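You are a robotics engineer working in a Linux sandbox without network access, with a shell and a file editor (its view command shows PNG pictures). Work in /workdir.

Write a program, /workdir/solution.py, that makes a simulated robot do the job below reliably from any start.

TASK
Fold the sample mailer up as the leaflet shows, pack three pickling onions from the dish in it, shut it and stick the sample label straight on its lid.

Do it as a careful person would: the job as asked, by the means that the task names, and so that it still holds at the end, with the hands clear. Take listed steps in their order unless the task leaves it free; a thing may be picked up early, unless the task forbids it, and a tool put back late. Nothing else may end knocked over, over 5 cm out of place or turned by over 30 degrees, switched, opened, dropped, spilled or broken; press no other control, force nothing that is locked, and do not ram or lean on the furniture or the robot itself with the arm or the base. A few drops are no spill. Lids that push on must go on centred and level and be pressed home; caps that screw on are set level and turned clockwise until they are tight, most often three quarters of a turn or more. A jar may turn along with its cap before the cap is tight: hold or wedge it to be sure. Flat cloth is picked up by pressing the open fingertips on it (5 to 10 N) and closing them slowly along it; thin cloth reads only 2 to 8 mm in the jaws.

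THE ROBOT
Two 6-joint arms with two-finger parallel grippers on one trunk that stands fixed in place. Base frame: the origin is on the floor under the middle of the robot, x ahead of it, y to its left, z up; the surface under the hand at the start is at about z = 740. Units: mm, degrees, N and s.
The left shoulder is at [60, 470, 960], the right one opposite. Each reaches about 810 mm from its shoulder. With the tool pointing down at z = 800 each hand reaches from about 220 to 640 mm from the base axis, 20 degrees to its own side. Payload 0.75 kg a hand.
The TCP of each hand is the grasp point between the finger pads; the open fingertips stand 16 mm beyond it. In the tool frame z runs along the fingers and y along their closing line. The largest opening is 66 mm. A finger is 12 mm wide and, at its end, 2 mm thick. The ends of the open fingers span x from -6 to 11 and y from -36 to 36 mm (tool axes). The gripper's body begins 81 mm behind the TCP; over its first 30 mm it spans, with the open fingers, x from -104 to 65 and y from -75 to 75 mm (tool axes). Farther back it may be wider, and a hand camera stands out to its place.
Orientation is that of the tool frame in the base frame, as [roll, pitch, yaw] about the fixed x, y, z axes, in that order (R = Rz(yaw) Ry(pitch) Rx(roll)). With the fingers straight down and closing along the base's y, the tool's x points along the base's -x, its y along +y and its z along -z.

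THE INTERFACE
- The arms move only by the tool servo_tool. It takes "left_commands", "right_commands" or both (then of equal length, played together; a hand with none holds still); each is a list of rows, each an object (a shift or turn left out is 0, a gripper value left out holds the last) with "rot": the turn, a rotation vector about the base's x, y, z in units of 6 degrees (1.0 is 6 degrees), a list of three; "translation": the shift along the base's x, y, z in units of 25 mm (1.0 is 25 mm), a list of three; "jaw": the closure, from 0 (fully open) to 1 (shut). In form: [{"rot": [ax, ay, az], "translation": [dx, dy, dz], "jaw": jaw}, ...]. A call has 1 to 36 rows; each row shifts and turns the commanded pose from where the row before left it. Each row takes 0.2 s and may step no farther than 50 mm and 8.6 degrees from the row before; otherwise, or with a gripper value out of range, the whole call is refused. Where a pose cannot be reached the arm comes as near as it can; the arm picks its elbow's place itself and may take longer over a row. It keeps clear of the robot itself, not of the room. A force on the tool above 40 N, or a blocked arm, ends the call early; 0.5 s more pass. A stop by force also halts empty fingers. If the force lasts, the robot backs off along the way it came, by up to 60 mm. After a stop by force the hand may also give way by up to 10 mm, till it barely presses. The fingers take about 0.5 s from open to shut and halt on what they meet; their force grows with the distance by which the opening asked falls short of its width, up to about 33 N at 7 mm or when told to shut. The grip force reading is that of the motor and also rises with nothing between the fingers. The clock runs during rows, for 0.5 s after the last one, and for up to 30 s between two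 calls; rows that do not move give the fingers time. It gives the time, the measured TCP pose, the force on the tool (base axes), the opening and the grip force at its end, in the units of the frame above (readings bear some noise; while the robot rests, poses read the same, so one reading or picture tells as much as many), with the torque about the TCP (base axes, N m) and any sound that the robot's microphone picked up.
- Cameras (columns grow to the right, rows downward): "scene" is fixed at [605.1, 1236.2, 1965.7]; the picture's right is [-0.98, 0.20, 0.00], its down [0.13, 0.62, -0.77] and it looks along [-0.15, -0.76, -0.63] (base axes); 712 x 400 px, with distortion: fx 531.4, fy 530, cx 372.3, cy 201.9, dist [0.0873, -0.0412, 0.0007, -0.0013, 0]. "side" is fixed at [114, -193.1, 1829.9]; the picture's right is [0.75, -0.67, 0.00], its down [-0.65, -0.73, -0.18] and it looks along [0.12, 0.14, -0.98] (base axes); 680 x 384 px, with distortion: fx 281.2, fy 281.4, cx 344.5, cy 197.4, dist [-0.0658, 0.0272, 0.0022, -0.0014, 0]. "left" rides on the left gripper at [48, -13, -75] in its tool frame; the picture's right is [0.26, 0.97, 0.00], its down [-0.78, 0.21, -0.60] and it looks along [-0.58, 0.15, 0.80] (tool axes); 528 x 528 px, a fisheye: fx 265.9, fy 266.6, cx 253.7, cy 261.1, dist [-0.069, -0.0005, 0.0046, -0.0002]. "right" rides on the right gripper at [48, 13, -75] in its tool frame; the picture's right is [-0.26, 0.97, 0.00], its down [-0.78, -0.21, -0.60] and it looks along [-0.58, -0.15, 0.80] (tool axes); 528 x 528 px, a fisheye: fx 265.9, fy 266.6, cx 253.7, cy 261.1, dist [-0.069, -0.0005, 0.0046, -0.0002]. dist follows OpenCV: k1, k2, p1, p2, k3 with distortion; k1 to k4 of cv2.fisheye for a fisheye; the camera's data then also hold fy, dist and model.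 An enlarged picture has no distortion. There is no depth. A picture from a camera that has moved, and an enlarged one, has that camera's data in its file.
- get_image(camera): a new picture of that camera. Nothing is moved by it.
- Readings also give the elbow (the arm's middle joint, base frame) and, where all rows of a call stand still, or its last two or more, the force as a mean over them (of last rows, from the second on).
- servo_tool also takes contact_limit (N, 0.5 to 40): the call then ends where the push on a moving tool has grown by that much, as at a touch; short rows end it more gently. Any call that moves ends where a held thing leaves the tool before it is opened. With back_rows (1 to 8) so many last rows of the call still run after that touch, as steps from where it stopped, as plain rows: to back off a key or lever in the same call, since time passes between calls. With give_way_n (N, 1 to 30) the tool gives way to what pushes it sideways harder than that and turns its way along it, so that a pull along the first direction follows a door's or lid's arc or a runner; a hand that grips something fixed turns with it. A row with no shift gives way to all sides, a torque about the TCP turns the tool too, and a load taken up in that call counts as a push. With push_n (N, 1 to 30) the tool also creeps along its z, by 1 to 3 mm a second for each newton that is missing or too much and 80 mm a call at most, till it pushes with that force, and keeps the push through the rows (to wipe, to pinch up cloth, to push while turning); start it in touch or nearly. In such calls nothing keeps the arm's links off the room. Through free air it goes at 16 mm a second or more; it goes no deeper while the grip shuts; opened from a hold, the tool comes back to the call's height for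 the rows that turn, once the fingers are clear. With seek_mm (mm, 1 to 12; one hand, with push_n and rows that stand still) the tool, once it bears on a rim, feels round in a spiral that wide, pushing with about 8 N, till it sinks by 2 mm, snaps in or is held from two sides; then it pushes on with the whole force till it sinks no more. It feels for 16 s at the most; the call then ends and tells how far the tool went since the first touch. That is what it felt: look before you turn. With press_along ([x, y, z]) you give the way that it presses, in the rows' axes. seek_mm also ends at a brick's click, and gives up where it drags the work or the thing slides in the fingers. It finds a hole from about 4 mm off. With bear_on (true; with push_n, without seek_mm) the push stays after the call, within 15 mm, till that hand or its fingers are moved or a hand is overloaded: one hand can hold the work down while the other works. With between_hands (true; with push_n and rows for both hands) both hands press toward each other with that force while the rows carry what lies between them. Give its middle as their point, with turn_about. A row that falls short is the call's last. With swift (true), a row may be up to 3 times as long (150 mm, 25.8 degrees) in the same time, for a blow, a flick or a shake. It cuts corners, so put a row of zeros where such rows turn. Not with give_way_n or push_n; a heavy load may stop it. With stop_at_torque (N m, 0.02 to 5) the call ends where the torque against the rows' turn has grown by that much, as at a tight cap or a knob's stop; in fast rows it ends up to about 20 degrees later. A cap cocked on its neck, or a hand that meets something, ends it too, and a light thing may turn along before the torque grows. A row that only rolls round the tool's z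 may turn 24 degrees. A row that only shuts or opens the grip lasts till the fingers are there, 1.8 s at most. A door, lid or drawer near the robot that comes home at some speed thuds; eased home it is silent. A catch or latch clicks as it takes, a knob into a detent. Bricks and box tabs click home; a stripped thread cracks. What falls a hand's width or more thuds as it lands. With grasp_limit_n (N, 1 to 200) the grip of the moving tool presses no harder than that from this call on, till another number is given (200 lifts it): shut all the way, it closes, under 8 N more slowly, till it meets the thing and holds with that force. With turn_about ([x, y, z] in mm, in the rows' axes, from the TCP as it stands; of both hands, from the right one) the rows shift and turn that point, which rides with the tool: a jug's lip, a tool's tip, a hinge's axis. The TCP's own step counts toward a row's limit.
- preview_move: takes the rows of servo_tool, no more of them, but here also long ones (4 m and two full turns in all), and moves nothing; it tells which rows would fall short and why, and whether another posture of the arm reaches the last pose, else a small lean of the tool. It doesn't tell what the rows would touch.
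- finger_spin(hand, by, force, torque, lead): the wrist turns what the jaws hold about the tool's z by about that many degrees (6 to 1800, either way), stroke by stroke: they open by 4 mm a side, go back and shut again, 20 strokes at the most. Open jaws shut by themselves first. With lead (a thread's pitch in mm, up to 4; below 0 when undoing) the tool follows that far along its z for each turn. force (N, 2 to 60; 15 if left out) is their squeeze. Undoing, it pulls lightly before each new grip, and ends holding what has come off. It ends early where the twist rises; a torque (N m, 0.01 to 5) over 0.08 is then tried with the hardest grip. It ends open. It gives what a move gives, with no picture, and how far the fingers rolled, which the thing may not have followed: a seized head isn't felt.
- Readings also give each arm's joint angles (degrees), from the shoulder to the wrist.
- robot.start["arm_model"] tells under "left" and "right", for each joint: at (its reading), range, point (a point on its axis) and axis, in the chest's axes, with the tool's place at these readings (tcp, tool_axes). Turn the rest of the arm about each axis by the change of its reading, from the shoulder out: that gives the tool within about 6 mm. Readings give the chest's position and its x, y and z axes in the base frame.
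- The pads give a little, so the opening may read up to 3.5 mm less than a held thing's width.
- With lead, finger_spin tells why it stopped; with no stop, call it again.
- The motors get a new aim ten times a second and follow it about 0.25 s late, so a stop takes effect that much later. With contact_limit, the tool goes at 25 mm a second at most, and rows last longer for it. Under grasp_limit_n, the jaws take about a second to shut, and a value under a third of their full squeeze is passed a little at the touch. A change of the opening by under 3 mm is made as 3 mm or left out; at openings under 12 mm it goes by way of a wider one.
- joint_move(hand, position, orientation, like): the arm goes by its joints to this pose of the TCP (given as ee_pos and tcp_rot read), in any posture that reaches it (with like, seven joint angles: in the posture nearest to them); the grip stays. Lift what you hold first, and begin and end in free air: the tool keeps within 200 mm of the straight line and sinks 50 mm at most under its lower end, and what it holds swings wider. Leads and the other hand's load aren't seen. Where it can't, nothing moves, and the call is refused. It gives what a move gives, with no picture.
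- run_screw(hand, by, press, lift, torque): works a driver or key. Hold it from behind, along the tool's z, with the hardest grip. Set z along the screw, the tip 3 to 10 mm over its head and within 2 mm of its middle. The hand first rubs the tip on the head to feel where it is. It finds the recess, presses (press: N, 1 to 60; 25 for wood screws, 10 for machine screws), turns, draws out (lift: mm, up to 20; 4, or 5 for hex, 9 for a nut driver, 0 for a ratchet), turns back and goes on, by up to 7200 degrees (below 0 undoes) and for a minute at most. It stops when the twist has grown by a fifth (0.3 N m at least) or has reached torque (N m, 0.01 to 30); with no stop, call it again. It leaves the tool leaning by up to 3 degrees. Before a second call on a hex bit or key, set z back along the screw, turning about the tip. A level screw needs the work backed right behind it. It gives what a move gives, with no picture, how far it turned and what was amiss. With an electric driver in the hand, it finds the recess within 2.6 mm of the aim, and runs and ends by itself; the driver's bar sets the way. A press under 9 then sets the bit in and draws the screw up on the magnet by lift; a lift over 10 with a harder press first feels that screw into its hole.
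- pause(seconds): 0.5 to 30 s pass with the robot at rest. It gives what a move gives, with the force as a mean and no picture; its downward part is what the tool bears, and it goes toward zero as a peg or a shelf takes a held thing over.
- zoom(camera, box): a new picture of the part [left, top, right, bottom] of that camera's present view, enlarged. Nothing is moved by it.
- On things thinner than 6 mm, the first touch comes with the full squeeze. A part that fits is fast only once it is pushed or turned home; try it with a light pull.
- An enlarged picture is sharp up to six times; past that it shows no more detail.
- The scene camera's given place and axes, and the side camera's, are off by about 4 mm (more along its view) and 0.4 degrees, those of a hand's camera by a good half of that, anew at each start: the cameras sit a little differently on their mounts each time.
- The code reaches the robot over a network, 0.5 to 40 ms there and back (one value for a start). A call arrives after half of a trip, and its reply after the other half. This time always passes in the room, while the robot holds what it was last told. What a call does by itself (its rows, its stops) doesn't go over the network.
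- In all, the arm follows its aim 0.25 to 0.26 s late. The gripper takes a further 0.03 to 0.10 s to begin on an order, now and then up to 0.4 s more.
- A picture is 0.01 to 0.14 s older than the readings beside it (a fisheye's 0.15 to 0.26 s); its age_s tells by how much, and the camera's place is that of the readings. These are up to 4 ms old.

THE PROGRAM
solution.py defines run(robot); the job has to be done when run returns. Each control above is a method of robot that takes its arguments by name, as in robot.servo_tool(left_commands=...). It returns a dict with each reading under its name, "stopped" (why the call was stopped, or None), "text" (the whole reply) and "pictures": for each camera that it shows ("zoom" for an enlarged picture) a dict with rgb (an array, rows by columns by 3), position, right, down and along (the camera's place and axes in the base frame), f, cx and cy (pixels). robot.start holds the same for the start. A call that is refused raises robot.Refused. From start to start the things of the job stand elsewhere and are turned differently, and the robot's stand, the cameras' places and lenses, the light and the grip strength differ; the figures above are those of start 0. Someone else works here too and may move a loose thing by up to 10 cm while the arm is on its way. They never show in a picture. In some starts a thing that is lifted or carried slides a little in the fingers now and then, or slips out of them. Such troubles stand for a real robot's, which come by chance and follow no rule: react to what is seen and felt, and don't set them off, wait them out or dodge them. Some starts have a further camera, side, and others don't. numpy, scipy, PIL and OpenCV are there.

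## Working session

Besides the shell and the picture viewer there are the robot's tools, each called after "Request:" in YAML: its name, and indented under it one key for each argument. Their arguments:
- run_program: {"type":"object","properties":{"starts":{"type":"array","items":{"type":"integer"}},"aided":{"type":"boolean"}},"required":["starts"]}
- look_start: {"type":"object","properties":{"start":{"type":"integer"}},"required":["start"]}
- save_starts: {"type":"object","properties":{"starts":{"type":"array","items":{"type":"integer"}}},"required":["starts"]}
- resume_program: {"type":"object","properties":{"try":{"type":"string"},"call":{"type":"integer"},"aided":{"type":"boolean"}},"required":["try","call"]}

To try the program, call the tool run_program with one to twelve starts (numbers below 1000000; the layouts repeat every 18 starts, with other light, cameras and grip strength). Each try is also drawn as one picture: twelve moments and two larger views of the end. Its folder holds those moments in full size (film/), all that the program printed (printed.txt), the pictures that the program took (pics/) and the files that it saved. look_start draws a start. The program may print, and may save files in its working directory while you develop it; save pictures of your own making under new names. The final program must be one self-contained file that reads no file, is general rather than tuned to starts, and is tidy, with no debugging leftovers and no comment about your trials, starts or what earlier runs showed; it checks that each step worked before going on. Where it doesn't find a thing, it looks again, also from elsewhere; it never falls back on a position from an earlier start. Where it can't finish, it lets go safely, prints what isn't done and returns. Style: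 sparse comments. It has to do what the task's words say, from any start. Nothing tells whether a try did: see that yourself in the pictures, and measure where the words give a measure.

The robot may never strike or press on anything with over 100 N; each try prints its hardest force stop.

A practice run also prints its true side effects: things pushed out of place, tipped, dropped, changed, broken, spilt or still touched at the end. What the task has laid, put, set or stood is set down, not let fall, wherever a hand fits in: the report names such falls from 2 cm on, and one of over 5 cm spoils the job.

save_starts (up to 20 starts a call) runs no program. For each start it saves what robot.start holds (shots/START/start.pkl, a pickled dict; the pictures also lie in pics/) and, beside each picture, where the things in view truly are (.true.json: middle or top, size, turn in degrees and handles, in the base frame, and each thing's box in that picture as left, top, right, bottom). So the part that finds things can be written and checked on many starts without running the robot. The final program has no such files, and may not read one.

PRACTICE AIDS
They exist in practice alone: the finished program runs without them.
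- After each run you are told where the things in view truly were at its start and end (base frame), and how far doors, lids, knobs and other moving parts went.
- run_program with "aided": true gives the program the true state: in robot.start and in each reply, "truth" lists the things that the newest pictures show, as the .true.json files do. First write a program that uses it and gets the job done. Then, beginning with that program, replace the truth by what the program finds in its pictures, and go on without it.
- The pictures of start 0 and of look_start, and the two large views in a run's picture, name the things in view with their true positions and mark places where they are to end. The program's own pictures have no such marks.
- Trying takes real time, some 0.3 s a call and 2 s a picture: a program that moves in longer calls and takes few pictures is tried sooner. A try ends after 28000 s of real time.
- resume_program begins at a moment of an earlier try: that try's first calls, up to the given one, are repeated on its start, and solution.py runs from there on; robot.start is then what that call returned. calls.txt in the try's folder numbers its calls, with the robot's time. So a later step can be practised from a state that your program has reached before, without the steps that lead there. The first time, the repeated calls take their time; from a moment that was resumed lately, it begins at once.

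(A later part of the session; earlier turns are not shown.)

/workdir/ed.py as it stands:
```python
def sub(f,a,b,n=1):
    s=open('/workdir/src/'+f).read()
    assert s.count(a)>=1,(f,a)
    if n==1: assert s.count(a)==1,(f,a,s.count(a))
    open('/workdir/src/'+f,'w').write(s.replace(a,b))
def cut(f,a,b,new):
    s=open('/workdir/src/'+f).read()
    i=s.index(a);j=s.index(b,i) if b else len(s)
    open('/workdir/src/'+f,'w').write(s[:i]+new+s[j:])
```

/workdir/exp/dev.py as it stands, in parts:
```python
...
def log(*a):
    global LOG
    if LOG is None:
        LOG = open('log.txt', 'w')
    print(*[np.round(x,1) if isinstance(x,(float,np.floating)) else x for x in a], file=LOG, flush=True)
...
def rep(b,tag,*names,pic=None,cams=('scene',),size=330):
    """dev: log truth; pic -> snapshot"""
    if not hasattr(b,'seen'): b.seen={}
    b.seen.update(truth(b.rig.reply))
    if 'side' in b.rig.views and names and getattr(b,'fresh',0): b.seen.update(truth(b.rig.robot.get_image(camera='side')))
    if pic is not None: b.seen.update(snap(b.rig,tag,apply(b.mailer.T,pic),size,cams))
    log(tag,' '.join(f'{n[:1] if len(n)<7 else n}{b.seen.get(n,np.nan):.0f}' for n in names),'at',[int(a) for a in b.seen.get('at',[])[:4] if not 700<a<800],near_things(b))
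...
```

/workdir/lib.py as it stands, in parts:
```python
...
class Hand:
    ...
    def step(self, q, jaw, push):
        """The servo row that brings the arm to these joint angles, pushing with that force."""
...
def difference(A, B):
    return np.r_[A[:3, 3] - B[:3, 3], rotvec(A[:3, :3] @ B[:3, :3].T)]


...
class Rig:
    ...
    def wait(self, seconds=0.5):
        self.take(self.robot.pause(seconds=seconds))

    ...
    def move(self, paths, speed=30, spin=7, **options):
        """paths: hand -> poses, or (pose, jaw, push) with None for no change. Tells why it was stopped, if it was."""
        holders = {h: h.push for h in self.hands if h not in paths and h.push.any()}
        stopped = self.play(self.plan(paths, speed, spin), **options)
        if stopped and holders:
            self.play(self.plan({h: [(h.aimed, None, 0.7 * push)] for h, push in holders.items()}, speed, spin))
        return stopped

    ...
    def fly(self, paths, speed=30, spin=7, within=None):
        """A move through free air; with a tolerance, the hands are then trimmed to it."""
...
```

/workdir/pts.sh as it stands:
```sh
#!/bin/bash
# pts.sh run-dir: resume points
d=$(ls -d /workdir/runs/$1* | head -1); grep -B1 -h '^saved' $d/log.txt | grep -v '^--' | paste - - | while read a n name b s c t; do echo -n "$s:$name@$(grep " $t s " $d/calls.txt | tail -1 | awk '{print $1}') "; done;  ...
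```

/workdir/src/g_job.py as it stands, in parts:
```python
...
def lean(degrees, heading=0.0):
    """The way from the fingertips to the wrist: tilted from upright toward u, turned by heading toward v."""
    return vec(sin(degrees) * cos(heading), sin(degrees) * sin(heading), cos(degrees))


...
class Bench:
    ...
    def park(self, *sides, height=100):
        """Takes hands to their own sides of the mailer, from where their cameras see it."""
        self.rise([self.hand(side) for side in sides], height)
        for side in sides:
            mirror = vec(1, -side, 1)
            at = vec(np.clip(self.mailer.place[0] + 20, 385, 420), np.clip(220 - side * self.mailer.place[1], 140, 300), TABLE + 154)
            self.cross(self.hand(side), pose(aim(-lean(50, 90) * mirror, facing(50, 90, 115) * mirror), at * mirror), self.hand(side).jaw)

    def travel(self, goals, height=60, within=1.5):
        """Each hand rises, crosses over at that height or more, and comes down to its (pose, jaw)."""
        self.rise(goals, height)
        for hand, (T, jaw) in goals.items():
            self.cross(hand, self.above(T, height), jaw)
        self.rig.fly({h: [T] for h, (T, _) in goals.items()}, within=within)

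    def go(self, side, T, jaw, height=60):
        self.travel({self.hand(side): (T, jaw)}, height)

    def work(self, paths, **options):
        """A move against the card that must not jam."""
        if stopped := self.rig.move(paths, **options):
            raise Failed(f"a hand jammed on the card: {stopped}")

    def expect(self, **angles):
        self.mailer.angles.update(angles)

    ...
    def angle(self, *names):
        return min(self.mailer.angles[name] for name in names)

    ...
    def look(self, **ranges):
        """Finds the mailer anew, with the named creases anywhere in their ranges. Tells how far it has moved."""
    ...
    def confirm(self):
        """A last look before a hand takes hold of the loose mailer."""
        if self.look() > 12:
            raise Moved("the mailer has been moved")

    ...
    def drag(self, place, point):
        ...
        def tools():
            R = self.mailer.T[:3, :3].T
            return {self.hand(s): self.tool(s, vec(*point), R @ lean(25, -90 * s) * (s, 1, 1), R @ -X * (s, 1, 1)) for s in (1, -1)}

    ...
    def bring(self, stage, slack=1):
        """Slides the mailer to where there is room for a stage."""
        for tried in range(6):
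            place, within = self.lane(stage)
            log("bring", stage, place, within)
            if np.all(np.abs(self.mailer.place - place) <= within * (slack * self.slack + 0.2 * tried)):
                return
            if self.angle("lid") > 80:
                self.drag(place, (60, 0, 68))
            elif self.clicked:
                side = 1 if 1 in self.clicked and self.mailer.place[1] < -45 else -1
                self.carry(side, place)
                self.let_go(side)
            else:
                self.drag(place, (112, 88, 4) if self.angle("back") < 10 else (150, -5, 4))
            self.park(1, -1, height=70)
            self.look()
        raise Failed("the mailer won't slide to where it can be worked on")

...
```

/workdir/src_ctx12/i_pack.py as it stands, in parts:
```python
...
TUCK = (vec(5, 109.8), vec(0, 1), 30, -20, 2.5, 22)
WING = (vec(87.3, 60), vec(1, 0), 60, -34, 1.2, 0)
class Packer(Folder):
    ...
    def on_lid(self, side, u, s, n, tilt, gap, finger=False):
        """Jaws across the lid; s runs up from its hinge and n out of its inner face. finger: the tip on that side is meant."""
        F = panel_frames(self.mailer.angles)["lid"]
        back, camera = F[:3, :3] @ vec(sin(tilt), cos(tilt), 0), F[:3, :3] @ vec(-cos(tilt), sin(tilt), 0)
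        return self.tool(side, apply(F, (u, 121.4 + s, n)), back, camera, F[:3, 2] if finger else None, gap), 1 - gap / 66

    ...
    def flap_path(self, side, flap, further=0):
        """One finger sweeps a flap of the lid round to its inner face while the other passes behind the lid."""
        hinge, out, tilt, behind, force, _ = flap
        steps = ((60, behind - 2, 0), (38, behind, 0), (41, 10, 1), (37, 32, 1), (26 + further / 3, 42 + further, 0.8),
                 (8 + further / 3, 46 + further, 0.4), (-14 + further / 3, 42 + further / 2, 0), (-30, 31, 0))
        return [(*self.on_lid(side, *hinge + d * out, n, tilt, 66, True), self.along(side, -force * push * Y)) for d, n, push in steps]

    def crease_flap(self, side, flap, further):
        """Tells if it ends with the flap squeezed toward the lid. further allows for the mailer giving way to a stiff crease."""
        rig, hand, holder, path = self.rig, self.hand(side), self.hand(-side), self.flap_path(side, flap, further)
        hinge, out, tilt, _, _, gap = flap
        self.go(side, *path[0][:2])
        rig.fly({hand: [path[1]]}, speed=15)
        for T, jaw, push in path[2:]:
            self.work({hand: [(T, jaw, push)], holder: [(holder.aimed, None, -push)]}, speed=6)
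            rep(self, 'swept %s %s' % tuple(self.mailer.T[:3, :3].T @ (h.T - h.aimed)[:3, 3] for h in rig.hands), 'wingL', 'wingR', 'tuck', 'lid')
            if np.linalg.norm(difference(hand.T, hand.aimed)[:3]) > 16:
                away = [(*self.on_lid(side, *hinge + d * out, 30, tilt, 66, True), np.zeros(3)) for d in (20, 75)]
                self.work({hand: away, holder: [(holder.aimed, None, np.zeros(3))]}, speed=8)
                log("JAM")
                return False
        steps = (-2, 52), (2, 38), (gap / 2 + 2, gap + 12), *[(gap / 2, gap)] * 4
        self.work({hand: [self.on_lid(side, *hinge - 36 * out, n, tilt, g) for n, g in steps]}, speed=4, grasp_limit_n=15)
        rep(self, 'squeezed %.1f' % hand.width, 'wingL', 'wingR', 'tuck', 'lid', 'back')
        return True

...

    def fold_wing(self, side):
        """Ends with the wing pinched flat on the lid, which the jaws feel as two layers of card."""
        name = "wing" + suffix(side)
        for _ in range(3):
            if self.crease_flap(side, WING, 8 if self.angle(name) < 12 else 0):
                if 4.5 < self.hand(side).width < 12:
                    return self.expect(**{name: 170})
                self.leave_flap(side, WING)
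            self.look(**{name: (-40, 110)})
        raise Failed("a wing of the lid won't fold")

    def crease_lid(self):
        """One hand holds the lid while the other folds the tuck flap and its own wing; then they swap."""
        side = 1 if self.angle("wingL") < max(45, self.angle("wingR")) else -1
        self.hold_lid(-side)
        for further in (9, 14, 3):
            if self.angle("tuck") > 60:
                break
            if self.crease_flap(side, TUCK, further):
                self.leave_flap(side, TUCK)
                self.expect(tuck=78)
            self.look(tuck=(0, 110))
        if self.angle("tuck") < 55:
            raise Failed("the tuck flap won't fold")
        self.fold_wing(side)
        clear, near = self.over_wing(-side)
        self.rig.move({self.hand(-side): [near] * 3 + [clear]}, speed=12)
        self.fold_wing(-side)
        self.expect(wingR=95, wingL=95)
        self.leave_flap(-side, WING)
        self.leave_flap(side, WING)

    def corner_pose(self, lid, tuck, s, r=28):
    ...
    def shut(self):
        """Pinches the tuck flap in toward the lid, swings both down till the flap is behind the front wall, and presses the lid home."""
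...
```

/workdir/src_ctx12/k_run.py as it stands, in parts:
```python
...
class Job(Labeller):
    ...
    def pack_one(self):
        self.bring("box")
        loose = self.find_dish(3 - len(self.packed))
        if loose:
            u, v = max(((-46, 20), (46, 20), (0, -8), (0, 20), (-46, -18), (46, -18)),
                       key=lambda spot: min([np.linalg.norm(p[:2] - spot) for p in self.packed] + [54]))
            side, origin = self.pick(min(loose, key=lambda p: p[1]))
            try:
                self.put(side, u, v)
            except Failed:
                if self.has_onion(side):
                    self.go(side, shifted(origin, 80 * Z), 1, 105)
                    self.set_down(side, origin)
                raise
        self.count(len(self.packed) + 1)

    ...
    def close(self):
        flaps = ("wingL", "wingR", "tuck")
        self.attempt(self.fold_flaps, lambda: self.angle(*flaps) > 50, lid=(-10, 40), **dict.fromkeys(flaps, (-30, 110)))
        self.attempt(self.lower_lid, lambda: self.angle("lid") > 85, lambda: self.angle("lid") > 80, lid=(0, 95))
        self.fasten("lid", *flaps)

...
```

```bash
cd /workdir && cat src/j_label.py exp/dev.py exp/e41.py; cat ed.py; ls runs | tail -30
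```

```text
LID_TOP = 67.5


class Labeller(Packer):
    """The label: its free end is curled up between upright fingers, then it is laid on the lid."""

    def find_label(self):
        """Where the label lies on its feeder."""
        rig, hand = self.rig, self.hand(1)
        for at in ((340, -385, 940), (400, -330, 980), (300, -440, 960)):
            self.go(1, pose(aim(-Z, -X), at), 0)
            shot = rig.shot(hand.name)
            place, clear = max((fit_label([shot], guess) for guess in spot_labels(shot)), key=lambda found: found[1])
            log("label", place, round(clear, 2))
            if clear > 0.45:
                self.around["feeder"] = apply(label_frame(place, TABLE), box_points((-22, -60, 0), (99, 60, 76), 10))
                return place
        raise Failed("there is no label on the feeder")

    def take_label(self):
        rig, hand = self.rig, self.hand(1)
        place = self.find_label()
        self.go(1, label_frame(place) @ pose(aim(-Z, -Y), (10, 45, 60)), 0)
        place, clear = fit_label([rig.shot(hand.name)], place, reach=6)
        log("label", place, round(clear, 2))
        if clear < 0.35:
            raise Moved("the label has been moved")
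        L = label_frame(place)

        def at(R, along, up, gap=66.0):
            """The middle of the pad on the robot's side, measured from the label's free end."""
            return L @ pose(R, vec(along - 45, 0, up) - R @ (2, -np.sign(R[0, 1]) * gap / 2, 0))

        for tilt, askew in ((16, 0), (11, 16), (6, 22), (2, 26), (-3, 31), (-8, 36)):
            first, last = (turn(X, -a) @ turn(Z, -a) @ aim(-lean(-t), -Y) for t, a in ((tilt, askew), (max(0, tilt - 8), 0)))
            low = -16 * first[2, 2] - 66 * abs(first[2, 1])
            if rig.reaches(hand, at(first, -15, low)) and rig.reaches(hand, at(last, 13, 21, 0)):
                break
        log("stance", tilt, low)
        self.go(1, at(first, -12, 32), 0, 100)
        self.land({hand: at(first, -8.5, low)}, 3)
        rig.fly({hand: [(at(first, -6, low + 2.5), 0, np.zeros(3)), at(first, 3, low + 2.5)]}, speed=2, within=1.5)
        label_state(self, 'push', L)
        rig.move({hand: [at(first, 7, 10), at(first, 12, 18)]}, speed=2)
        label_state(self, 'half', L)
        rig.fly({hand: [at(first, 18, 23), at(last, 22, 22.5)]}, speed=2, spin=3, within=1.5)
        label_state(self, 'curl', L)
        gaps = [*range(66, 11, -6), 0, 0, 0, 0]
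        steps = [(at(last, max(22, 26 - gap / 4), 22.5, gap), 1 - late / 66) for late, gap in zip(gaps, gaps[1:])]
        rig.move({hand: steps}, speed=6.5, grasp_limit_n=200)
        label_state(self, 'shut', L)
        rig.move({hand: [at(last, *to, 0) for to in ((40, 48), (80, 98), (92, 124))]}, speed=4.5)
        label_state(self, 'off', L)

    def lay_label(self, free=65):
        rig, hand, holder = self.rig, self.hand(1), self.hand(-1)

        def at(v, w, slope=50, gap=0):
            """The lower fingertip, measured from where the label's far end is to lie."""
            return self.tool(1, vec(18, 39.5 + v, LID_TOP + w), lean(90 - slope, -90), X, -Y, gap), 1 - gap / 66

        for _ in range(3):
            self.go(1, *at(-free * cos(50), free * sin(50) + 20), 170)
            if self.look() < 6:
                break
        rig.fly({hand: [at(-free * cos(50), free * sin(50) + 4)]}, within=1)
        rig.move({hand: [at(-(free - 1.5) * cos(a), (free - 1.5) * sin(a)) for a in (46, 46, 35, 22, 8, 8)]}, speed=3)
        label_state(self, 'lay', self.mailer.T)
        T = self.tool(-1, vec(-12, 21, LID_TOP), lean(52, 15), facing(52, 15, 90))
        self.go(-1, shifted(T, 22 * Z), 1, 120)
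        self.touch({holder: T}, 6)
        rig.move({hand: [at(1.5 - free, 7, 50, gap) for gap in (7, 14, 20, 20)]})
        rig.move({hand: [at(-20 - free, 8, 50, 20), at(-38 - free, 8, 52, 20)]}, speed=3)
        label_state(self, 'pulled', self.mailer.T)
        self.lift_off(1, -1)

    def label_on_lid(self):
        """The label's place on the lid (u, v and its turn from straight), if it is there."""
        rig, T = self.rig, self.mailer.T
        self.go(1, self.tool(1, vec(45, 0, 140), lean(10), -X), 1, 140)
        place, clear = fit_label([rig.shot("right")], vec(*apply(T, (17, 0, 0))[:2], self.mailer.place[2] + 90), TABLE + LID_TOP, 20)
        found = vec(*apply(inv(T), (*place[:2], TABLE))[:2], place[2] - self.mailer.place[2] - 90)
        log("on lid", found, round(clear, 2))
        return found if clear > 0.25 else None

    def smooth_label(self, u, v):
        """Wipes the label down, along its middle and its sides, while the other hand holds the lid."""
        rig, hand = self.rig, self.hand(1)

        def at(across, along):
            return self.tool(1, vec(u + across, v + along, LID_TOP), lean(25, -20), facing(25, -20, 0))

        T = self.tool(-1, vec(66, 0, LID_TOP), lean(34))
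        self.travel({hand: (shifted(at(0, 40), 20 * Z), 1), self.hand(-1): (shifted(T, 20 * Z), 1)}, 120)
        self.confirm()
        self.touch({self.hand(-1): T}, 9)
        height = self.touch({hand: at(0, 40)}, 4)[0]
        stops = np.array([(0, 40), (0, 36), (0, -42), (18, -40), (18, 40), (-18, 40), (-18, -44)])
        for a, b in zip(stops, stops[1:]):
            self.work({hand: [(shifted(at(*b), height * Z), 1, self.along(1, vec(*2 * unit(b - a), -4)))]}, speed=5)
        label_state(self, 'wiped', self.mailer.T)
        self.lift_off(1, -1)

import pickle, os
LOG = None
def log(*a):
    global LOG
    if LOG is None:
        LOG = open('log.txt', 'w')
    print(*[np.round(x,1) if isinstance(x,(float,np.floating)) else x for x in a], file=LOG, flush=True)
np.set_printoptions(precision=1, suppress=True, linewidth=200)
TRUE_NAMES = {'front wall':'front','back wall':'back','lid':'lid','tuck flap':'tuck'}
for _s,_S in (('left','L'),('right','R')):
    for _a,_b in (('outer wall','outer'),('wall top','top'),('inner wall','inner'),('front ear','frontear'),('back ear','backear'),('lid wing','wing')):
        TRUE_NAMES[_s+' '+_a]=_b+_S
def truth(reply):
    out={}
    for t in reply.get('truth',[]):
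        if t['name']=='sample mailer': out['at']=(*t['centre'],t['yaw'],t['tilt']);out['tilt']=t['tilt']
        elif 'now' in t: out[TRUE_NAMES[t['name'][14:]]]=t['now']
    return out
def snap(g,tag,P=None,size=260,cams=('scene',),say=False):
    from PIL import Image
    out={}
    for cam in cams:
        if cam in ('left','right'):
            r=g.robot.get_image(camera=cam);im=r['pictures'][cam]['rgb']
        else:
            v=View(g.views[cam]);c=v.project(P);s=size*v.f[0]/np.linalg.norm(P-v.T[:3,3])
            h,w=v.rgb.shape[:2]
            box=[max(0,c[0]-s*.7),max(0,c[1]-s*.5),min(w,c[0]+s*.7),min(h,c[1]+s*.5)]
            r=g.robot.zoom(camera=cam,box=[int(b) for b in box]);im=r['pictures']['zoom']['rgb']
        im=np.ascontiguousarray(im);cv2.putText(im,tag,(5,18),0,.6,(255,255,0),1,cv2.LINE_AA)
        snap.n=getattr(snap,'n',0)+1
        os.makedirs('snap',exist_ok=True);Image.fromarray(im).save(f'snap/{snap.n:03d}_{tag}_{cam}.png')
        out.update(truth(r))
    if say: log('  ',tag,out)
    return out
def save(g,M,name):
    r=g.robot;g.robot=None
    def flat(o): return {k:v for k,v in o.__dict__.items()}
    pickle.dump(dict(views=g.views,M=flat(M),src={k:flat(v) for k,v in g.sources.items()}),open(name+'.pkl','wb'))
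    g.robot=r;log('saved',name,'t',g.reply['time'])
def restore(robot,path):
    d=pickle.load(open(path,'rb'))
    g=Rig.__new__(Rig);g.robot=robot;g.clicks=0;g.views=d['views'];g.sources={}
    for k,v in d['src'].items():
        c=Hand if k in('left','right') else FixedCamera
        o=c.__new__(c);o.__dict__.update(v);g.sources[k]=o
    g.left,g.right=g.sources['left'],g.sources['right'];g.hands=(g.left,g.right)
    M=Mailer(0,0,0);M.__dict__.update(d['M']);M.angles.setdefault('tilt',0.0);g.fixed={n:View(p) for n,p in g.views.items() if n not in('left','right')}
    g.wait()
    return g,M
TIP=vec(2,0,17)
def tipat(M,p,z,x,tip=TIP):
    R=aim(vec(*z),vec(*x));return M.T@pose(R,vec(*p)-R@tip)
def tip(M,h,tip=TIP): return apply(inv(M.T)@h.T,tip)
def mf(M,h): return M.T[:3,:3].T@h.force
def follow(g,M,T0):
    """dev: shift M by the true change of place since T0 (truth 'at')"""
    a=truth(g.reply).get('at')
    if a is None: return T0
    M.place=M.place+vec(a[0]-T0[0],a[1]-T0[1],a[3]-T0[3]);return a
BODY={'rail':((-25,-77,-112),(25,77,-82)),'cam':((40,-32,-100),(65,32,-75)),'lump':((-104,-27,-150),(-30,27,-105)),'wrist':((-35,-35,-235),(35,35,-112))}
def _pts(lo,hi):
    g=np.stack(np.meshgrid(*[np.linspace(a,b,max(2,int((b-a)/12)+1)) for a,b in zip(lo,hi)],indexing='ij'),-1).reshape(-1,3)
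    return g[np.any((g==lo)|(g==hi),1)]
BPTS=np.vstack([_pts(*b) for b in BODY.values()])
def bdist(T,P):
    q=apply(inv(T),P);best=(1e9,'',0)
    for n,(lo,hi) in BODY.items():
        d=np.maximum(lo-q,q-hi);d=np.linalg.norm(np.maximum(d,0),axis=1)+np.minimum(d.max(1),0)
        if d.min()<best[0]: best=(d.min(),n,d.argmin())
    return best
def near_things(b,limit=12):
    g=b.rig;out=[];M=b.mailer.copy();M.angles.update({k:v for k,v in getattr(b,'seen',{}).items() if k!='at'})
    F=M.frames()[EDGE_PANEL];E=np.einsum('kij,kj->ki',F[:,:3,:3],EDGE_AT)+F[:,:3,3]
    for h in g.hands:
        P=apply(h.T,BPTS);n=h.name[0]
        d=np.maximum(P[:,0]-175,np.maximum(P[:,2]-850,805-P[:,2])).min()
        if d<limit: out.append(f'{n}:platform {d:.0f}')
        if P[:,2].min()-TABLE<limit: out.append(f'{n}:table {P[:,2].min()-TABLE:.0f}')
        d,part,k=bdist(h.T,E)
        if d<limit: out.append(f'{n}:{part}-{list(PANELS)[EDGE_PANEL[k]]} {d:.0f}')
    d=bdist(g.left.T,apply(g.right.T,BPTS))
    if d[0]<40: out.append(f'hands {d[0]:.0f}')
    return ' '.join(out)
def rep(b,tag,*names,pic=None,cams=('scene',),size=330):
    """dev: log truth; pic -> snapshot"""
    if not hasattr(b,'seen'): b.seen={}
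    b.seen.update(truth(b.rig.reply))
    if 'side' in b.rig.views and names and getattr(b,'fresh',0): b.seen.update(truth(b.rig.robot.get_image(camera='side')))
    if pic is not None: b.seen.update(snap(b.rig,tag,apply(b.mailer.T,pic),size,cams))
    log(tag,' '.join(f'{n[:1] if len(n)<7 else n}{b.seen.get(n,np.nan):.0f}' for n in names),'at',[int(a) for a in b.seen.get('at',[])[:4] if not 700<a<800],near_things(b))
def sync(b):
    """dev: place the model by the truth"""
    for c in ('scene','side'):
        if c in b.rig.views: b.seen.update(truth(b.rig.robot.get_image(camera=c)))
    a=b.seen['at'];b.mailer.place=vec(a[0],a[1],a[3])+b.bias
    b.mailer.angles.update({k:v for k,v in b.seen.items() if k!='at'})
def load(robot,path,cls):
    g,M=restore(robot,path);b=cls(g,M);b.seen={}
    d=pickle.load(open(path,'rb'))
    b.bias=d.get('bias',0);b.__dict__.update(d.get('extra',{}))
    begin(b)
    if not b.around: b.around={'dish':box_points((250,250,740),(450,300,786)),'feeder':box_points((290,-500,740),(420,-395,816)),'leaflet':box_points((620,-150,740),(660,150,950))}
    return b
def keep(b,name):
    save(b.rig,b.mailer,name);d=pickle.load(open(name+'.pkl','rb'));d['bias']=0
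    d['extra']={k:v for k,v in b.__dict__.items() if k not in('rig','mailer','seen','bias')};pickle.dump(d,open(name+'.pkl','wb'))
def where(b,h,tag,T=None,pic=None):
    T=h.aimed if T is None else T
    t=truth(b.rig.reply);at=t.pop('at',[])
    log('   ',tag,'err',b.mailer.T[:3,:3].T@(h.T-T)[:3,3],'w',h.width,'g',b.rig.reply.get(h.name+'_grasp_force'),[int(a) for a in at],' '.join(f'{k}={v:.0f}' for k,v in t.items() if abs(v)>1.5 and k[:3] in('inn','top','out','win')))
    if getattr(b,'pics',0): snap(b.rig,tag,h.T[:3,3],90,b.pics)
def ears(b):
    r=b.rig.robot.get_image(camera='side' if 'side' in b.rig.views else 'scene')
    log('   ears',{t['name'][14:-4]:(t['centre'][2]-740,t['now']) for t in r['truth'] if t['name'].endswith(' ear')})
def close_up(b,cam,P,half,tag):
    from PIL import Image
    g=b.rig;s=g.shot(cam);P=apply(b.mailer.T,P);c=s.project(P);r=half*s.f[0]/np.linalg.norm(P-s.T[:3,3])
    rr=g.robot.zoom(camera=cam,box=[int(max(0,c[0]-r)),int(max(0,c[1]-r)),int(min(527,c[0]+r)),int(min(527,c[1]+r))]);im=np.ascontiguousarray(rr['pictures']['zoom']['rgb'])
    cv2.putText(im,tag,(5,18),0,.6,(255,255,0),1,cv2.LINE_AA);snap.n=getattr(snap,'n',0)+1
    os.makedirs('snap',exist_ok=True);Image.fromarray(im).save(f'snap/{snap.n:03d}_{tag}_{cam}.png')
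def sounds(g): return [l for l in g.reply['text'].split('\n') if 'sound' in l.lower() or 'click' in l]
def heard(r):
    if r.get('heard'): log('HEARD',r['heard'])
    for k,v in r.items():
        if 'short' in k or 'reach' in k or 'note' in k: log('SHORT',k,str(v)[:200])
    heard.keys=getattr(heard,'keys',set());new=set(r)-heard.keys
    if new and heard.keys: log('KEYS',{k:str(r[k])[:150] for k in new})
    heard.keys|=set(r)

FRESH={}
def seen(r):
    FRESH.update(truth(r));return r
def looked(b,shots,names):
    M=b.mailer;t=dict(FRESH);FRESH.clear();a=t.get('at');looked.n=getattr(looked,'n',0)+1
    if not hasattr(b,'seen'): b.seen={}
    b.seen.update(t)
    import traceback;st=[f.name for f in traceback.extract_stack() if f.filename.endswith('solution.py')]
    off=[f'{k}={M.angles[k]:.0f}/{t.get(k,np.nan):.0f}'+(f'~{M.doubt[k]:.0f}' if k in names else '') for k in M.angles if k in names or abs(M.angles[k]-t.get(k,M.angles[k]))>5]
    log(f'look{looked.n}',st[-3],M.place.round().astype(int),'err',M.place-vec(a[0],a[1],a[3]) if a else '?','sup %.0f'%M.support,*off)
    os.makedirs('looks',exist_ok=True)
    pickle.dump(dict(M=M.__dict__,t=t,shots=[{k:(cv2.imencode('.png',v)[1] if k=='rgb' else v) for k,v in s.__dict__.items() if k in('rgb','T','f','c','k','fisheye','start','pivot','basis','sigma','error','given','state')}|{'src':[n for n,v in b.rig.sources.items() if v is s.source][0]} for s in shots],src={k:v.__dict__ for k,v in b.rig.sources.items()}),open(f'looks/{looked.n}.pkl','wb'))
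def trace():
    import traceback,sys
    return '>'.join(f.name for f in traceback.extract_tb(sys.exc_info()[2])[1:])
TIMES={}
class Timed:
    def __init__(s,r): s.r=r;s.start=r.start;s.Refused=r.Refused
    def __getattr__(s,n):
        import time
        def f(**k):
            t=time.time();out=getattr(s.r,n)(**k);e=TIMES.setdefault(n,[0,0]);e[0]+=1;e[1]+=time.time()-t;return out
        return f
def begin(b):
    import time
    b.rig.views=getattr(b.rig,'views',None) or b.rig.robot.start['pictures'];b.seen={};b.rig.robot=Timed(b.rig.robot);begin.t=time.time()
def times():
    import time
    log('TIMES %.0f cpu %.0f'%(time.time()-begin.t,time.process_time()),{k:(n,round(t)) for k,(n,t) in TIMES.items()})
def mark(b,step):
    name=getattr(step,'__name__',None) or step.func.__name__+suffix(step.args[0])
    b.n=getattr(b,'n',0)+1;log('==',b.n,name);keep(b,'s%d'%b.n)
def finish(b):
    times();log('END t',b.rig.reply['time']);label_state(b,'end',b.mailer.T)
    log(b.seen);snap(b.rig,'end',apply(b.mailer.T,(0,0,50)),300,tuple(b.rig.fixed))
def label_state(b,tag,F):
    h=b.rig.right
    t=[t for c in ('right','left','scene') for t in b.rig.robot.get_image(camera=c).get('truth',[]) if t['name']=='sample label'][:1]
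    log('  label',tag,F[:3,:3].T@(h.T-h.aimed)[:3,3],h.width,[(apply(inv(F),k['centre']),round(wrap(k['yaw']-np.degrees(np.arctan2(F[1,0],F[0,0])))),k['tilt'],k['foot_top_z']) for k in t],near_things(b))
_run=run
def run(robot):
    if robot.start['time']<1: return _run(robot)
    import glob
    t=robot.start['time']
    for p in glob.glob('/workdir/runs/1[12-9]*/s*.pkl'):
        log0=open(os.path.dirname(p)+'/log.txt').read()
        if 'saved %s t %s\n'%(os.path.basename(p)[:-4],round(t,1)) in log0 and np.abs(pickle.load(open(p,'rb'))['src']['left']['read'][:3,3]-robot.start['left_ee_pos']).max()<1: break
    else: raise Exception('no pkl for %s'%t)
    job=load(robot,p,Job);log(p)
    try: experiment(job)
    except Failed as e: log('GAVE UP',e,trace())
    finish(job)
def experiment(job):
    job.close();job.stick();job.withdraw()
def sub(f,a,b,n=1):
    s=open('/workdir/src/'+f).read()
    assert s.count(a)>=1,(f,a)
    if n==1: assert s.count(a)==1,(f,a,s.count(a))
    open('/workdir/src/'+f,'w').write(s.replace(a,b))
def cut(f,a,b,new):
    s=open('/workdir/src/'+f).read()
    i=s.index(a);j=s.index(b,i) if b else len(s)
    open('/workdir/src/'+f,'w').write(s[:i]+new+s[j:])
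129_start124
129_start31
130_start124
131_start108
131_start121
131_start124
132_start124
133_start112
133_start118
133_start119
133_start121
133_start123
133_start124
133_start127
133_start128
133_start129
133_start132
133_start133
133_start138
134_start121
135_start108
135_start121
135_start124
135_start129
135_start132
135_start31
136_start108
136_start121
136_start129
136_start132
```

```bash
cd /workdir && for d in runs/133_*; do echo $d; grep -A400 "== .* fold_flaps" $d/log.txt | grep "^left\|^look.* attempt\|^==\|TROUBLE" | cut -c1-170 | head -12; done 2>&1 | head -130
```

```text
runs/133_start112
== 12 fold_flaps
left w-0 w-1 t76 l-0 b90 at [379, -27, -89] 
left w92 w172 t76 l-1 b90 at [380, -25, -90] 
left w91 w104 t76 l-1 b90 at [382, -24, -90] 
look53 attempt [379 -28 -90] err [-3.  -3.9  0.1] sup 590 lid=-1/nan~0 tuck=76/nan~2 wingR=95/104~3 wingL=95/91~4
== 13 lower_lid
look55 attempt [388 -27 -91] err [-2.6 -3.9  0. ] sup 663 lid=85/nan~1 wingR=94/103
== 14 place_label
look58 attempt [386 -27 -91] err [-3.2 -3.4 -0.7] sup 640 wingR=90/103
== 15 press_label
look60 attempt [395 -25 -85] err [-3.9 -4.2 -0.2] sup 603 wingR=90/103
runs/133_start118
== 12 fold_flaps
left w0 w-2 t75 l0 b90 at [376, -30, -90] 
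left w93 w172 t75 l-1 b90 at [378, -31, -91] 
left w93 w104 t75 l-1 b90 at [380, -30, -90] 
look50 attempt [376 -28 -90] err [-4.2  1.7  0.2] sup 673 lid=0/nan~0 tuck=74/75~1 wingR=100/104~4 wingL=93/93~2
== 13 lower_lid
look52 attempt [387 -28 -88] err [-2.4  0.6 -0.1] sup 665 lid=87/91~1
== 14 place_label
look55 attempt [384 -28 -88] err [-3.3  0.8 -0.6] sup 649 wingR=90/103
== 15 press_label
look57 attempt [393 -26 -83] err [-2.4  0.6  0.1] sup 570 wingR=90/103
runs/133_start119
== 12 fold_flaps
left w0 w-1 t77 l-0 b90 at [380, -34, -88] 
left w22 w172 t77 l-1 b90 at [384, -33, -89] 
left w92 w172 t77 l-1 b90 at [387, -33, -90] 
left w91 w104 t77 l-1 b90 at [389, -32, -89] 
look55 attempt [386 -28 -89] err [-2.6  4.1  0.4] sup 742 lid=0/nan~0 tuck=75/nan~1 wingR=100/104~3 wingL=90/91~2
== 13 lower_lid
look57 attempt [398 -26 -88] err [-2.2  3.8  0.7] sup 743 lid=86/nan~1
== 14 place_label
look62 attempt [372 -36 -89] err [-2.3  4.3  0.1] sup 710 wingR=90/103
== 15 press_label
look64 attempt [382 -32 -83] err [-1.7  3.2  0.8] sup 587 wingR=90/102
runs/133_start121
== 13 fold_flaps
left w0 w-2 t61 l-1 b90 at [378, -39, -89] 
left w0 w-2 t61 l-2 b90 at [378, -38, -89] 
left w0 w-2 t61 l-2 b90 at [379, -37, -89] 
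TROUBLE the tuck flap won't fold fold_flaps>crease_lid
look55 attempt [376 -35 -88] err [-2.   2.4  0.7] sup 523 lid=1/nan~0 tuck=59/61~2 wingR=-4/-2~2 wingL=-4/0~1
== 14 fold_flaps
left w0 w-2 t61 l-1 b90 at [380, -34, -89] 
left w0 w-2 t61 l-2 b90 at [383, -35, -89] 
left w0 w-2 t61 l-2 b90 at [382, -35, -89] 
TROUBLE the tuck flap won't fold fold_flaps>crease_lid
look61 attempt [380 -33 -88] err [-2.1  2.6  1. ] sup 505 lid=1/nan~0 tuck=59/61~2 wingR=-4/-2~2 wingL=-4/0~1
runs/133_start123
== 13 fold_flaps
left w-0 w-2 t77 l-0 b90 at [378, -26, -88] 
left w91 w172 t77 l-1 b90 at [382, -25, -89] 
left w91 w104 t77 l-1 b90 at [384, -24, -88] 
look51 attempt [382 -28 -88] err [-1.8 -4.  -0.5] sup 676 lid=-0/nan~0 tuck=77/nan~2 wingR=96/104~5 wingL=93/91~3
== 14 lower_lid
look53 attempt [391 -29 -88] err [-2.9 -4.9  0.1] sup 683 lid=87/nan~1 wingR=96/103
== 15 place_label
look56 attempt [390 -29 -88] err [-3.2 -4.5  0.1] sup 645 wingR=90/103
== 16 press_label
look58 attempt [401 -25 -82] err [-2.7 -4.5  0.3] sup 604 wingR=90/102
runs/133_start124
== 13 fold_flaps
left w0 w-1 t73 l0 b91 at [372, -35, -89] 
left w76 w172 t73 l-1 b90 at [376, -31, -91] 
left w76 w104 t73 l-1 b90 at [377, -30, -90] 
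look56 attempt [380 -32 -90] err [ 2.8 -1.5  0.4] sup 473 lid=1/nan~0 tuck=72/73~2 wingR=96/104~5 wingL=79/76~3
== 14 lower_lid
TROUBLE the lid is blocked lower_lid>shut
look59 attempt [411 -19 -87] err [ 4.4 -2.5  0.5] sup 482 lid=11/nan~0 wingR=96/103 topL=90/95
== 15 lower_lid
TROUBLE the lid is blocked lower_lid>shut
look66 attempt [398 -28 -86] err [ 4.2 -2.9  0.6] sup 505 lid=13/nan~0 wingR=97/103 topL=90/95
== 16 lower_lid
runs/133_start127
runs/133_start128
== 13 fold_flaps
left w-0 w-1 t60 l-0 b90 at [377, -33, -88] 
left w94 w172 t60 l-1 b90 at [380, -33, -90] 
left w94 w104 t60 l-1 b90 at [381, -32, -90] 
look54 attempt [377 -37 -90] err [-3.9 -4.6  0.1] sup 500 lid=1/nan~0 tuck=58/60~1 wingR=99/104~5 wingL=90/94~6
== 14 lower_lid
look56 attempt [387 -37 -89] err [-4.8 -5.6 -0.2] sup 493 lid=86/nan~1
== 15 place_label
look59 attempt [383 -38 -89] err [-5.2 -5.4 -0.2] sup 505 wingR=90/103
== 16 press_label
look61 attempt [392 -35 -84] err [-5.2 -5.2 -0.3] sup 513 wingR=90/102
runs/133_start129
== 12 fold_flaps
left w-0 w0 t76 l1 b90 at [379, -29, -89] 
left w92 w172 t76 l-1 b90 at [382, -30, -90] 
left w92 w104 t76 l-1 b90 at [384, -29, -89] 
look51 attempt [383 -31 -89] err [-1.4 -2.1 -0. ] sup 802 lid=1/nan~0 tuck=75/nan~1 wingR=101/104~2 wingL=95/92~2
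== 13 lower_lid
look53 attempt [391 -30 -89] err [-2.  -2.8 -0.5] sup 722 lid=87/nan~1
== 14 place_label
look56 attempt [391 -30 -88] err [-2.4 -3.1 -0.5] sup 755 wingR=90/103
== 15 place_label
look59 attempt [389 -30 -88] err [-2.5 -2.5 -0.4] sup 756 wingR=90/103
== 16 press_label
runs/133_start132
== 13 fold_flaps
left w-0 w-1 t77 l-0 b90 at [375, -33, -88] 
left w91 w172 t77 l-1 b90 at [378, -32, -90] 
left w91 w104 t77 l-1 b90 at [380, -30, -88] 
look59 attempt [382 -26 -89] err [ 2.2  4.4 -0.5] sup 525 lid=1/-1~0 tuck=76/77~2 wingR=95/104~6 wingL=109/91~4
== 14 lower_lid
look61 attempt [394 -26 -88] err [2.3 3.3 0.2] sup 545 lid=86/91~1 wingR=95/103 wingL=109/91
== 15 place_label
look66 attempt [376 -34 -91] err [2.3 5.1 0.2] sup 524 wingR=90/103
== 16 place_label
look69 attempt [373 -35 -90] err [ 2.4  4.9 -0.4] sup 521 wingR=90/103
== 17 press_label
runs/133_start133
== 13 fold_flaps
left w-0 w1 t76 l-0 b90 at [370, -28, -89] 
left w92 w172 t76 l-1 b90 at [372, -25, -90] 
left w92 w104 t76 l-1 b90 at [373, -24, -90] 
look55 attempt [376 -24 -90] err [3.3 0.  0.1] sup 678 lid=1/nan~0 tuck=75/nan~1 wingR=101/104~2 wingL=94/92~2
== 14 lower_lid
look57 attempt [385 -22 -89] err [ 3.5  0.5 -0.5] sup 642 lid=86/nan~1
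== 15 place_label
look60 attempt [381 -23 -90] err [3.9 0.2 0.1] sup 727 wingR=90/103
== 16 press_label
look62 attempt [392 -19 -83] err [ 3.6  0.1 -0.2] sup 589 wingR=90/103
runs/133_start138
== 13 fold_flaps
left w0 w2 t78 l0 b91 at [380, -32, -87] 
left w92 w172 t78 l-1 b90 at [385, -29, -89] 
```

```bash
cd /workdir && grep -rn "out of reach" runs/13[3-6]_*/log.txt | head -5; grep -n "out of reach" -r runs/133_start127/calls.txt | head -3; head -c 1500 runs/133_start127/calls.txt; ./pts.sh 133_start124
```

```text
runs/133_start121/log.txt:395:SHORT right hand out of reach, approached as far as the arm can row 1 (row 1: the arm would meet the robot's body; short by 7.0 mm and 1.0 degrees)
runs/133_start121/log.txt:396:KEYS {'right hand out of reach, approached as far as the arm can': "row 1 (row 1: the arm would meet the robot's body; short by 7.0 mm and 1.0 degrees)"}
runs/133_start121/log.txt:397:SHORT right hand out of reach, approached as far as the arm can row 1 (row 1: the arm would meet the robot's body; short by 6.0 mm and 0.0 degrees)
1 2.8 s servo_tool
2 2.8 s get_image
3 2.8 s get_image
4 2.8 s get_image
5 2.9 s get_image
6 2.9 s zoom
7 2.9 s zoom
8 5.3 s servo_tool
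9 5.3 s get_image
10 5.3 s get_image
11 8.7 s servo_tool
12 8.7 s get_image
13 8.7 s get_image
14 11.3 s servo_tool
15 11.3 s get_image
16 11.3 s get_image
17 13.9 s servo_tool
18 13.9 s get_image
19 13.9 s get_image
20 17.3 s servo_tool
21 17.3 s get_image
22 17.3 s get_image
23 20.1 s servo_tool
24 20.1 s get_image
25 20.1 s get_image
26 22.6 s servo_tool
27 22.7 s get_image
28 22.7 s get_image
29 22.7 s zoom
30 22.8 s zoom
31 31.1 s servo_tool
32 32.1 s servo_tool
33 32.1 s get_image
34 32.1 s get_image
35 32.1 s get_image
36 33.1 s servo_tool
37 34.0 s servo_tool
38 34.0 s get_image
39 37.4 s servo_tool
40 40.4 s servo_tool
41 40.4 s zoom
42 40.4 s zoom
43 40.4 s get_image
44 40.5 s get_image
45 43.4 s servo_tool
46 46.0 s servo_tool
47 46.9 s servo_tool
48 47.8 s servo_tool
49 47.8 s zoom
50 47.8 s zoom
51 47.9 s get_image
52 47.9 s get_image
53 49.7 s servo_tool
54 50.6 s servo_tool
55 51.3 s servo_tool
56 52.0 s servo_tool
57 53.2 s servo_tool
58 55.7 s servo_tool
59 56.8 s servo_tool
60 57.9 s servo_tool
61 60.7 s servo_tool
62 63.2 s servo_tool
63 63.2 s zoom
64 63.2 s zoom
65 63.3 s get_image
66 63.3 s get_image
67 66.4 s servo_tool
68 67.3 s servo_tool
69 68.2 s servo_tool
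70 70.5 s servo_tool
71 71.5 s servo_tool
72 72.4 s servo_tool
73 72.4 s zoom
74 72.4 s zoom
75 72.4 s get_image
76 72.5 s get_image
77 74.1 s servo_tool
78 75.0s1:raise_back@46 s2:raise_front@164 s3:raise_front@238 s4:square_back@299 s5:square_back@336 s6:earsL@375 s7:earsR@441 s8:side_wallL@509 s9:side_wallR@627 s10:pack_one@715 s11:pack_one@757 s12:pack_one@801 s13:fold_flaps@842 s14:lower_lid@899 s15:lower_lid@931 s16:lower_lid@1012 
```

```bash
cd /workdir && rm -rf src_ctx13 && cp -r src src_ctx13 && python3 - <<'E'
from ed import *
cut('i_pack.py','    def crease_flap(self, side, flap, further):','    def fold_wing(self, side):','''    def squeeze_path(self, side, flap):
        hinge, out, tilt, _, _, gap = flap
        steps = (-2, 52), (2, 38), (gap / 2 + 2, gap + 12), *[(gap / 2, gap)] * 4
        return [self.on_lid(side, *hinge - 36 * out, n, tilt, g) for n, g in steps]

    def crease_flap(self, side, flap, further):
        """Tells if it ends with the flap squeezed toward the lid. further allows for the mailer giving way to a stiff crease."""
        rig, hand, holder, path = self.rig, self.hand(side), self.hand(-side), self.flap_path(side, flap, further)
        hinge, out, tilt, *_ = flap
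        self.go(side, *path[0][:2])
        rig.fly({hand: [path[1]]}, speed=15)
        for T, jaw, push in path[2:]:
            self.work({hand: [(T, jaw, push)], holder: [(holder.aimed, None, -push)]}, speed=6)
            rep(self, 'swept %s %s' % tuple(self.mailer.T[:3, :3].T @ (h.T - h.aimed)[:3, 3] for h in rig.hands), 'wingL', 'wingR', 'tuck', 'lid')
            if np.linalg.norm(difference(hand.T, hand.aimed)[:3]) > 16:
                away = [(*self.on_lid(side, *hinge + d * out, 30, tilt, 66, True), np.zeros(3)) for d in (20, 75)]
                self.work({hand: away, holder: [(holder.aimed, None, np.zeros(3))]}, speed=8)
                log("JAM")
                return False
        self.work({hand: self.squeeze_path(side, flap)}, speed=4, grasp_limit_n=15)
        rep(self, 'squeezed %.1f' % hand.width, 'wingL', 'wingR', 'tuck', 'lid', 'back')
        return True

    def leave_flap(self, flap, *sides):
        """Lets a squeezed flap spring back slowly against the finger."""
        hinge, out, tilt, _, _, least = flap
        steps = (-36, 7, 14), (-36, 12, 24), (-33, 18, 36), (-30, 24, 50), (-26, 28, 66), (-12, 36, 66), (8, 38, 66), (26, 34, 66), (75, 34, 66)
        self.rig.move({self.hand(side): [self.on_lid(side, *hinge + d * out, max(n, least + 4), tilt, gap, True)
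                                         for d, n, gap in steps if gap > least + 4 for _ in range(2)] for side in sides}, speed=6, grasp_limit_n=200)
        rep(self, 'left', 'wingL', 'wingR', 'tuck', 'lid', 'back')

''')
sub('i_pack.py','''                self.leave_flap(side, WING)
            self.look''','''                self.leave_flap(WING, side)
            self.look''')
sub('i_pack.py','self.angle("tuck") > 60','self.angle("tuck") > 48')
sub('i_pack.py','self.angle("tuck") < 55','self.angle("tuck") < 45')
sub('i_pack.py','self.leave_flap(side, TUCK)','self.leave_flap(TUCK, side)')
sub('i_pack.py','''        self.expect(wingR=95, wingL=95)
        self.leave_flap(-side, WING)
        self.leave_flap(side, WING)
''','''        self.leave_wings()

    def leave_wings(self):
        self.rig.wait(8)
        self.leave_flap(WING, 1, -1)
        self.expect(wingR=98, wingL=98)

    def refold_wings(self):
        """Both hands sweep the creased wings in at once, so that their pushes cancel."""
        paths = {side: [step[:2] for step in self.flap_path(side, WING)] for side in (1, -1)}
        self.travel({self.hand(side): path[0] for side, path in paths.items()})
        self.confirm()
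        self.work({self.hand(side): path[1:] for side, path in paths.items()}, speed=6)
        self.work({self.hand(side): self.squeeze_path(side, WING) for side in paths}, speed=4, grasp_limit_n=15)
        self.leave_wings()
''')
sub('k_run.py','''        self.bring("box")
        self.crease_lid()

    def lower_lid(self):
        self.bring("shut", 1.5)
        self.shut()
''','''        self.bring("box")
        self.crease_lid()

    def lower_lid(self):
        if self.angle("wingL", "wingR") < 84 and self.angle("lid") < 25:
            self.bring("box")
            self.refold_wings()
            self.park(1, -1)
            self.look(lid=(-10, 40), wingL=(60, 110), wingR=(60, 110))
        self.bring("shut", 1.5)
        self.shut()
''')
sub('k_run.py','lambda: self.angle(*flaps) > 50,','lambda: self.angle(*flaps) > 45,')
sub('k_run.py','lambda: self.angle("lid") > 80, lid=(0, 95))','lambda: self.angle("lid") > 80, 4,\n                     lid=(0, 95), wingL=(60, 110), wingR=(60, 110))')
sub('g_job.py','(150, -5, 4)','(136, -5, 4)')
sub('g_job.py','R @ lean(25, -90 * s)','R @ lean(22, -90 * s)')
E
./mk.sh exp/dev.py exp/e41.py; ./pts.sh 133_start121; ./pts.sh 133_start128; sed -n 1,91p src/c_model.py
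```

```text
s1:raise_back@46 s2:raise_front@166 s3:raise_front@242 s4:square_back@303 s5:square_back@341 s6:earsL@377 s7:earsR@445 s8:side_wallL@485 s9:side_wallR@589 s10:pack_one@682 s11:pack_one@732 s12:pack_one@776 s13:fold_flaps@826 s14:fold_flaps@907 s15:fold_flaps@983 s16:lower_lid@1044 s17:place_label@1102 s18:place_label@1214 s19:place_label@1257 s20:place_label@1333 
s1:raise_back@44 s2:raise_front@165 s3:raise_front@241 s4:square_back@283 s5:square_back@321 s6:earsL@356 s7:earsR@427 s8:side_wallL@496 s9:side_wallR@616 s10:pack_one@711 s11:pack_one@764 s12:pack_one@807 s13:fold_flaps@847 s14:lower_lid@908 s15:place_label@941 s16:press_label@1016 

CARD = 3.0


def blank_panels():
    """Panels of the flat blank: parent, a point on the crease, the way out, outline."""
    def both(half):
        return half + [(-u, v) for u, v in half[::-1]]

    notch = [(10 * cos(a), -121.4 + 10 * sin(a)) for a in (0, 30, 60, 89)]
    panels = {
        "base": (None, (0, 0), (0, 1), both([(98.3, -56.5), (98.3, 56.5)])),
        "front": ("base", (0, -56.5), (0, -1), both(notch[::-1] + [(95, -121.4), (95, -56.5)])),
        "back": ("base", (0, 56.5), (0, 1), both([(95, 56.5), (95, 121.4)])),
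        "lid": ("back", (0, 121.4), (0, 1), both([(87.3, 121.4), (87.3, 231.2)])),
        "tuck": ("lid", (0, 231.2), (0, 1), both(
            [(82.3, 231.2), (82.3, 268), (80.3, 277), (76, 283), (70, 287.5), (62, 289.3)])),
    }
    ear = [(95, 58.8), (143.5, 58.8), (147, 62), (147, 103), (123.5, 117.6), (95, 119)]
    wing = [(87.3, 123), (101.7, 126.7), (113.3, 133.7), (123.3, 143), (135, 156.3),
            (142.5, 170), (142.5, 203.5), (87.3, 223.3)]
    for s, side in ((1, "R"), (-1, "L")):
        for name, parent, u, outline in (
                ("outer", "base", 98.3, [(98.3, -57.7), (163.2, -57.7), (163.2, 57.7), (98.3, 57.7)]),
                ("top", "outer" + side, 163.2, [(163.2, -54), (170.1, -53.6), (170.1, 53.6), (163.2, 54)]),
                ("inner", "top" + side, 170.1, [(170.1, -53.6), (234.3, -50.7), (234.3, 50.7), (170.1, 53.6)]),
                ("backear", "back", 95, ear),
                ("frontear", "front", 95, [(a, -b) for a, b in ear[::-1]]),
                ("wing", "lid", 87.3, wing)):
            panels[name + side] = (parent, (s * u, 0), (s, 0), [(s * a, b) for a, b in outline[::s]])
    return panels


PANELS = blank_panels()
CREASES = list(PANELS)[1:]


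def hinge(at, out, angle):
    c, s, d, p = cos(angle), sin(angle), vec(*out, 0), vec(*at, 0)
    R = np.eye(3) + (c - 1) * (np.outer(d, d) + np.outer(Z, Z)) + s * (np.outer(Z, d) - np.outer(d, Z))
    return pose(R, p - R @ p)


def panel_frames(angles):
    """Where each panel lies in the mailer's frame (u right, v back, w up). "tilt" lifts all before the back wall."""
    tilt = angles.get("tilt", 0)
    frames = {"base": pose(p=(0, 0, CARD / 2)) @ hinge((0, 56.5), (0, -1), tilt)}
    for name in CREASES:
        parent, at, out, _ = PANELS[name]
        frames[name] = frames[parent] @ hinge(at, out, angles.get(name, 0) + tilt * (name == "back"))
    return frames


def in_outline(name, q, margin=0.0):
    mask = OUTLINE_DEPTH[name]
    i = np.clip(np.rint(q[..., 1] + 130).astype(int), 0, mask.shape[0] - 1)
    j = np.clip(np.rint(q[..., 0] + 245).astype(int), 0, mask.shape[1] - 1)
    return mask[i, j] > margin


def outline_depth(outline):
    mask = np.zeros((430, 490), np.uint8)
    cv2.fillPoly(mask, [np.rint((np.array(outline) + (245, 130)) * 16).astype(np.int32)], 1, shift=4)
    return (ndimage.distance_transform_edt(mask) - ndimage.distance_transform_edt(1 - mask)).astype(np.float32)


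OUTLINE_DEPTH = {name: outline_depth(p[3]) for name, p in PANELS.items()}


def edge_points(step=5.0):
    """Points along the panels' borders: panel, place, outward normal, and the panel beyond, if any."""
    rows = []
    for k, (name, (parent, _, _, outline)) in enumerate(PANELS.items()):
        outline = np.array(outline, float)
        joined = [n for n, p in PANELS.items() if p[0] == name or n == parent]
        for a, b in zip(outline, np.roll(outline, -1, 0)):
            length = np.linalg.norm(b - a)
            if length < 4.5:
                continue
            n = vec(b[1] - a[1], a[0] - b[0]) / length
            count = max(1, int(length / step))
            for t in (np.arange(count) + 0.5) / count:
                p = a + t * (b - a)
                beyond = [list(PANELS).index(m) for m in joined if in_outline(m, p + 2 * n)]
                rows.append((k, *p, 0, *n, 0, beyond[0] if beyond else -1))
    rows = np.array(rows)
    return rows[:, 0].astype(int), rows[:, 1:4], rows[:, 4:7], rows[:, 7].astype(int)


EDGE_PANEL, EDGE_AT, EDGE_OUT, EDGE_BEYOND = edge_points()
```

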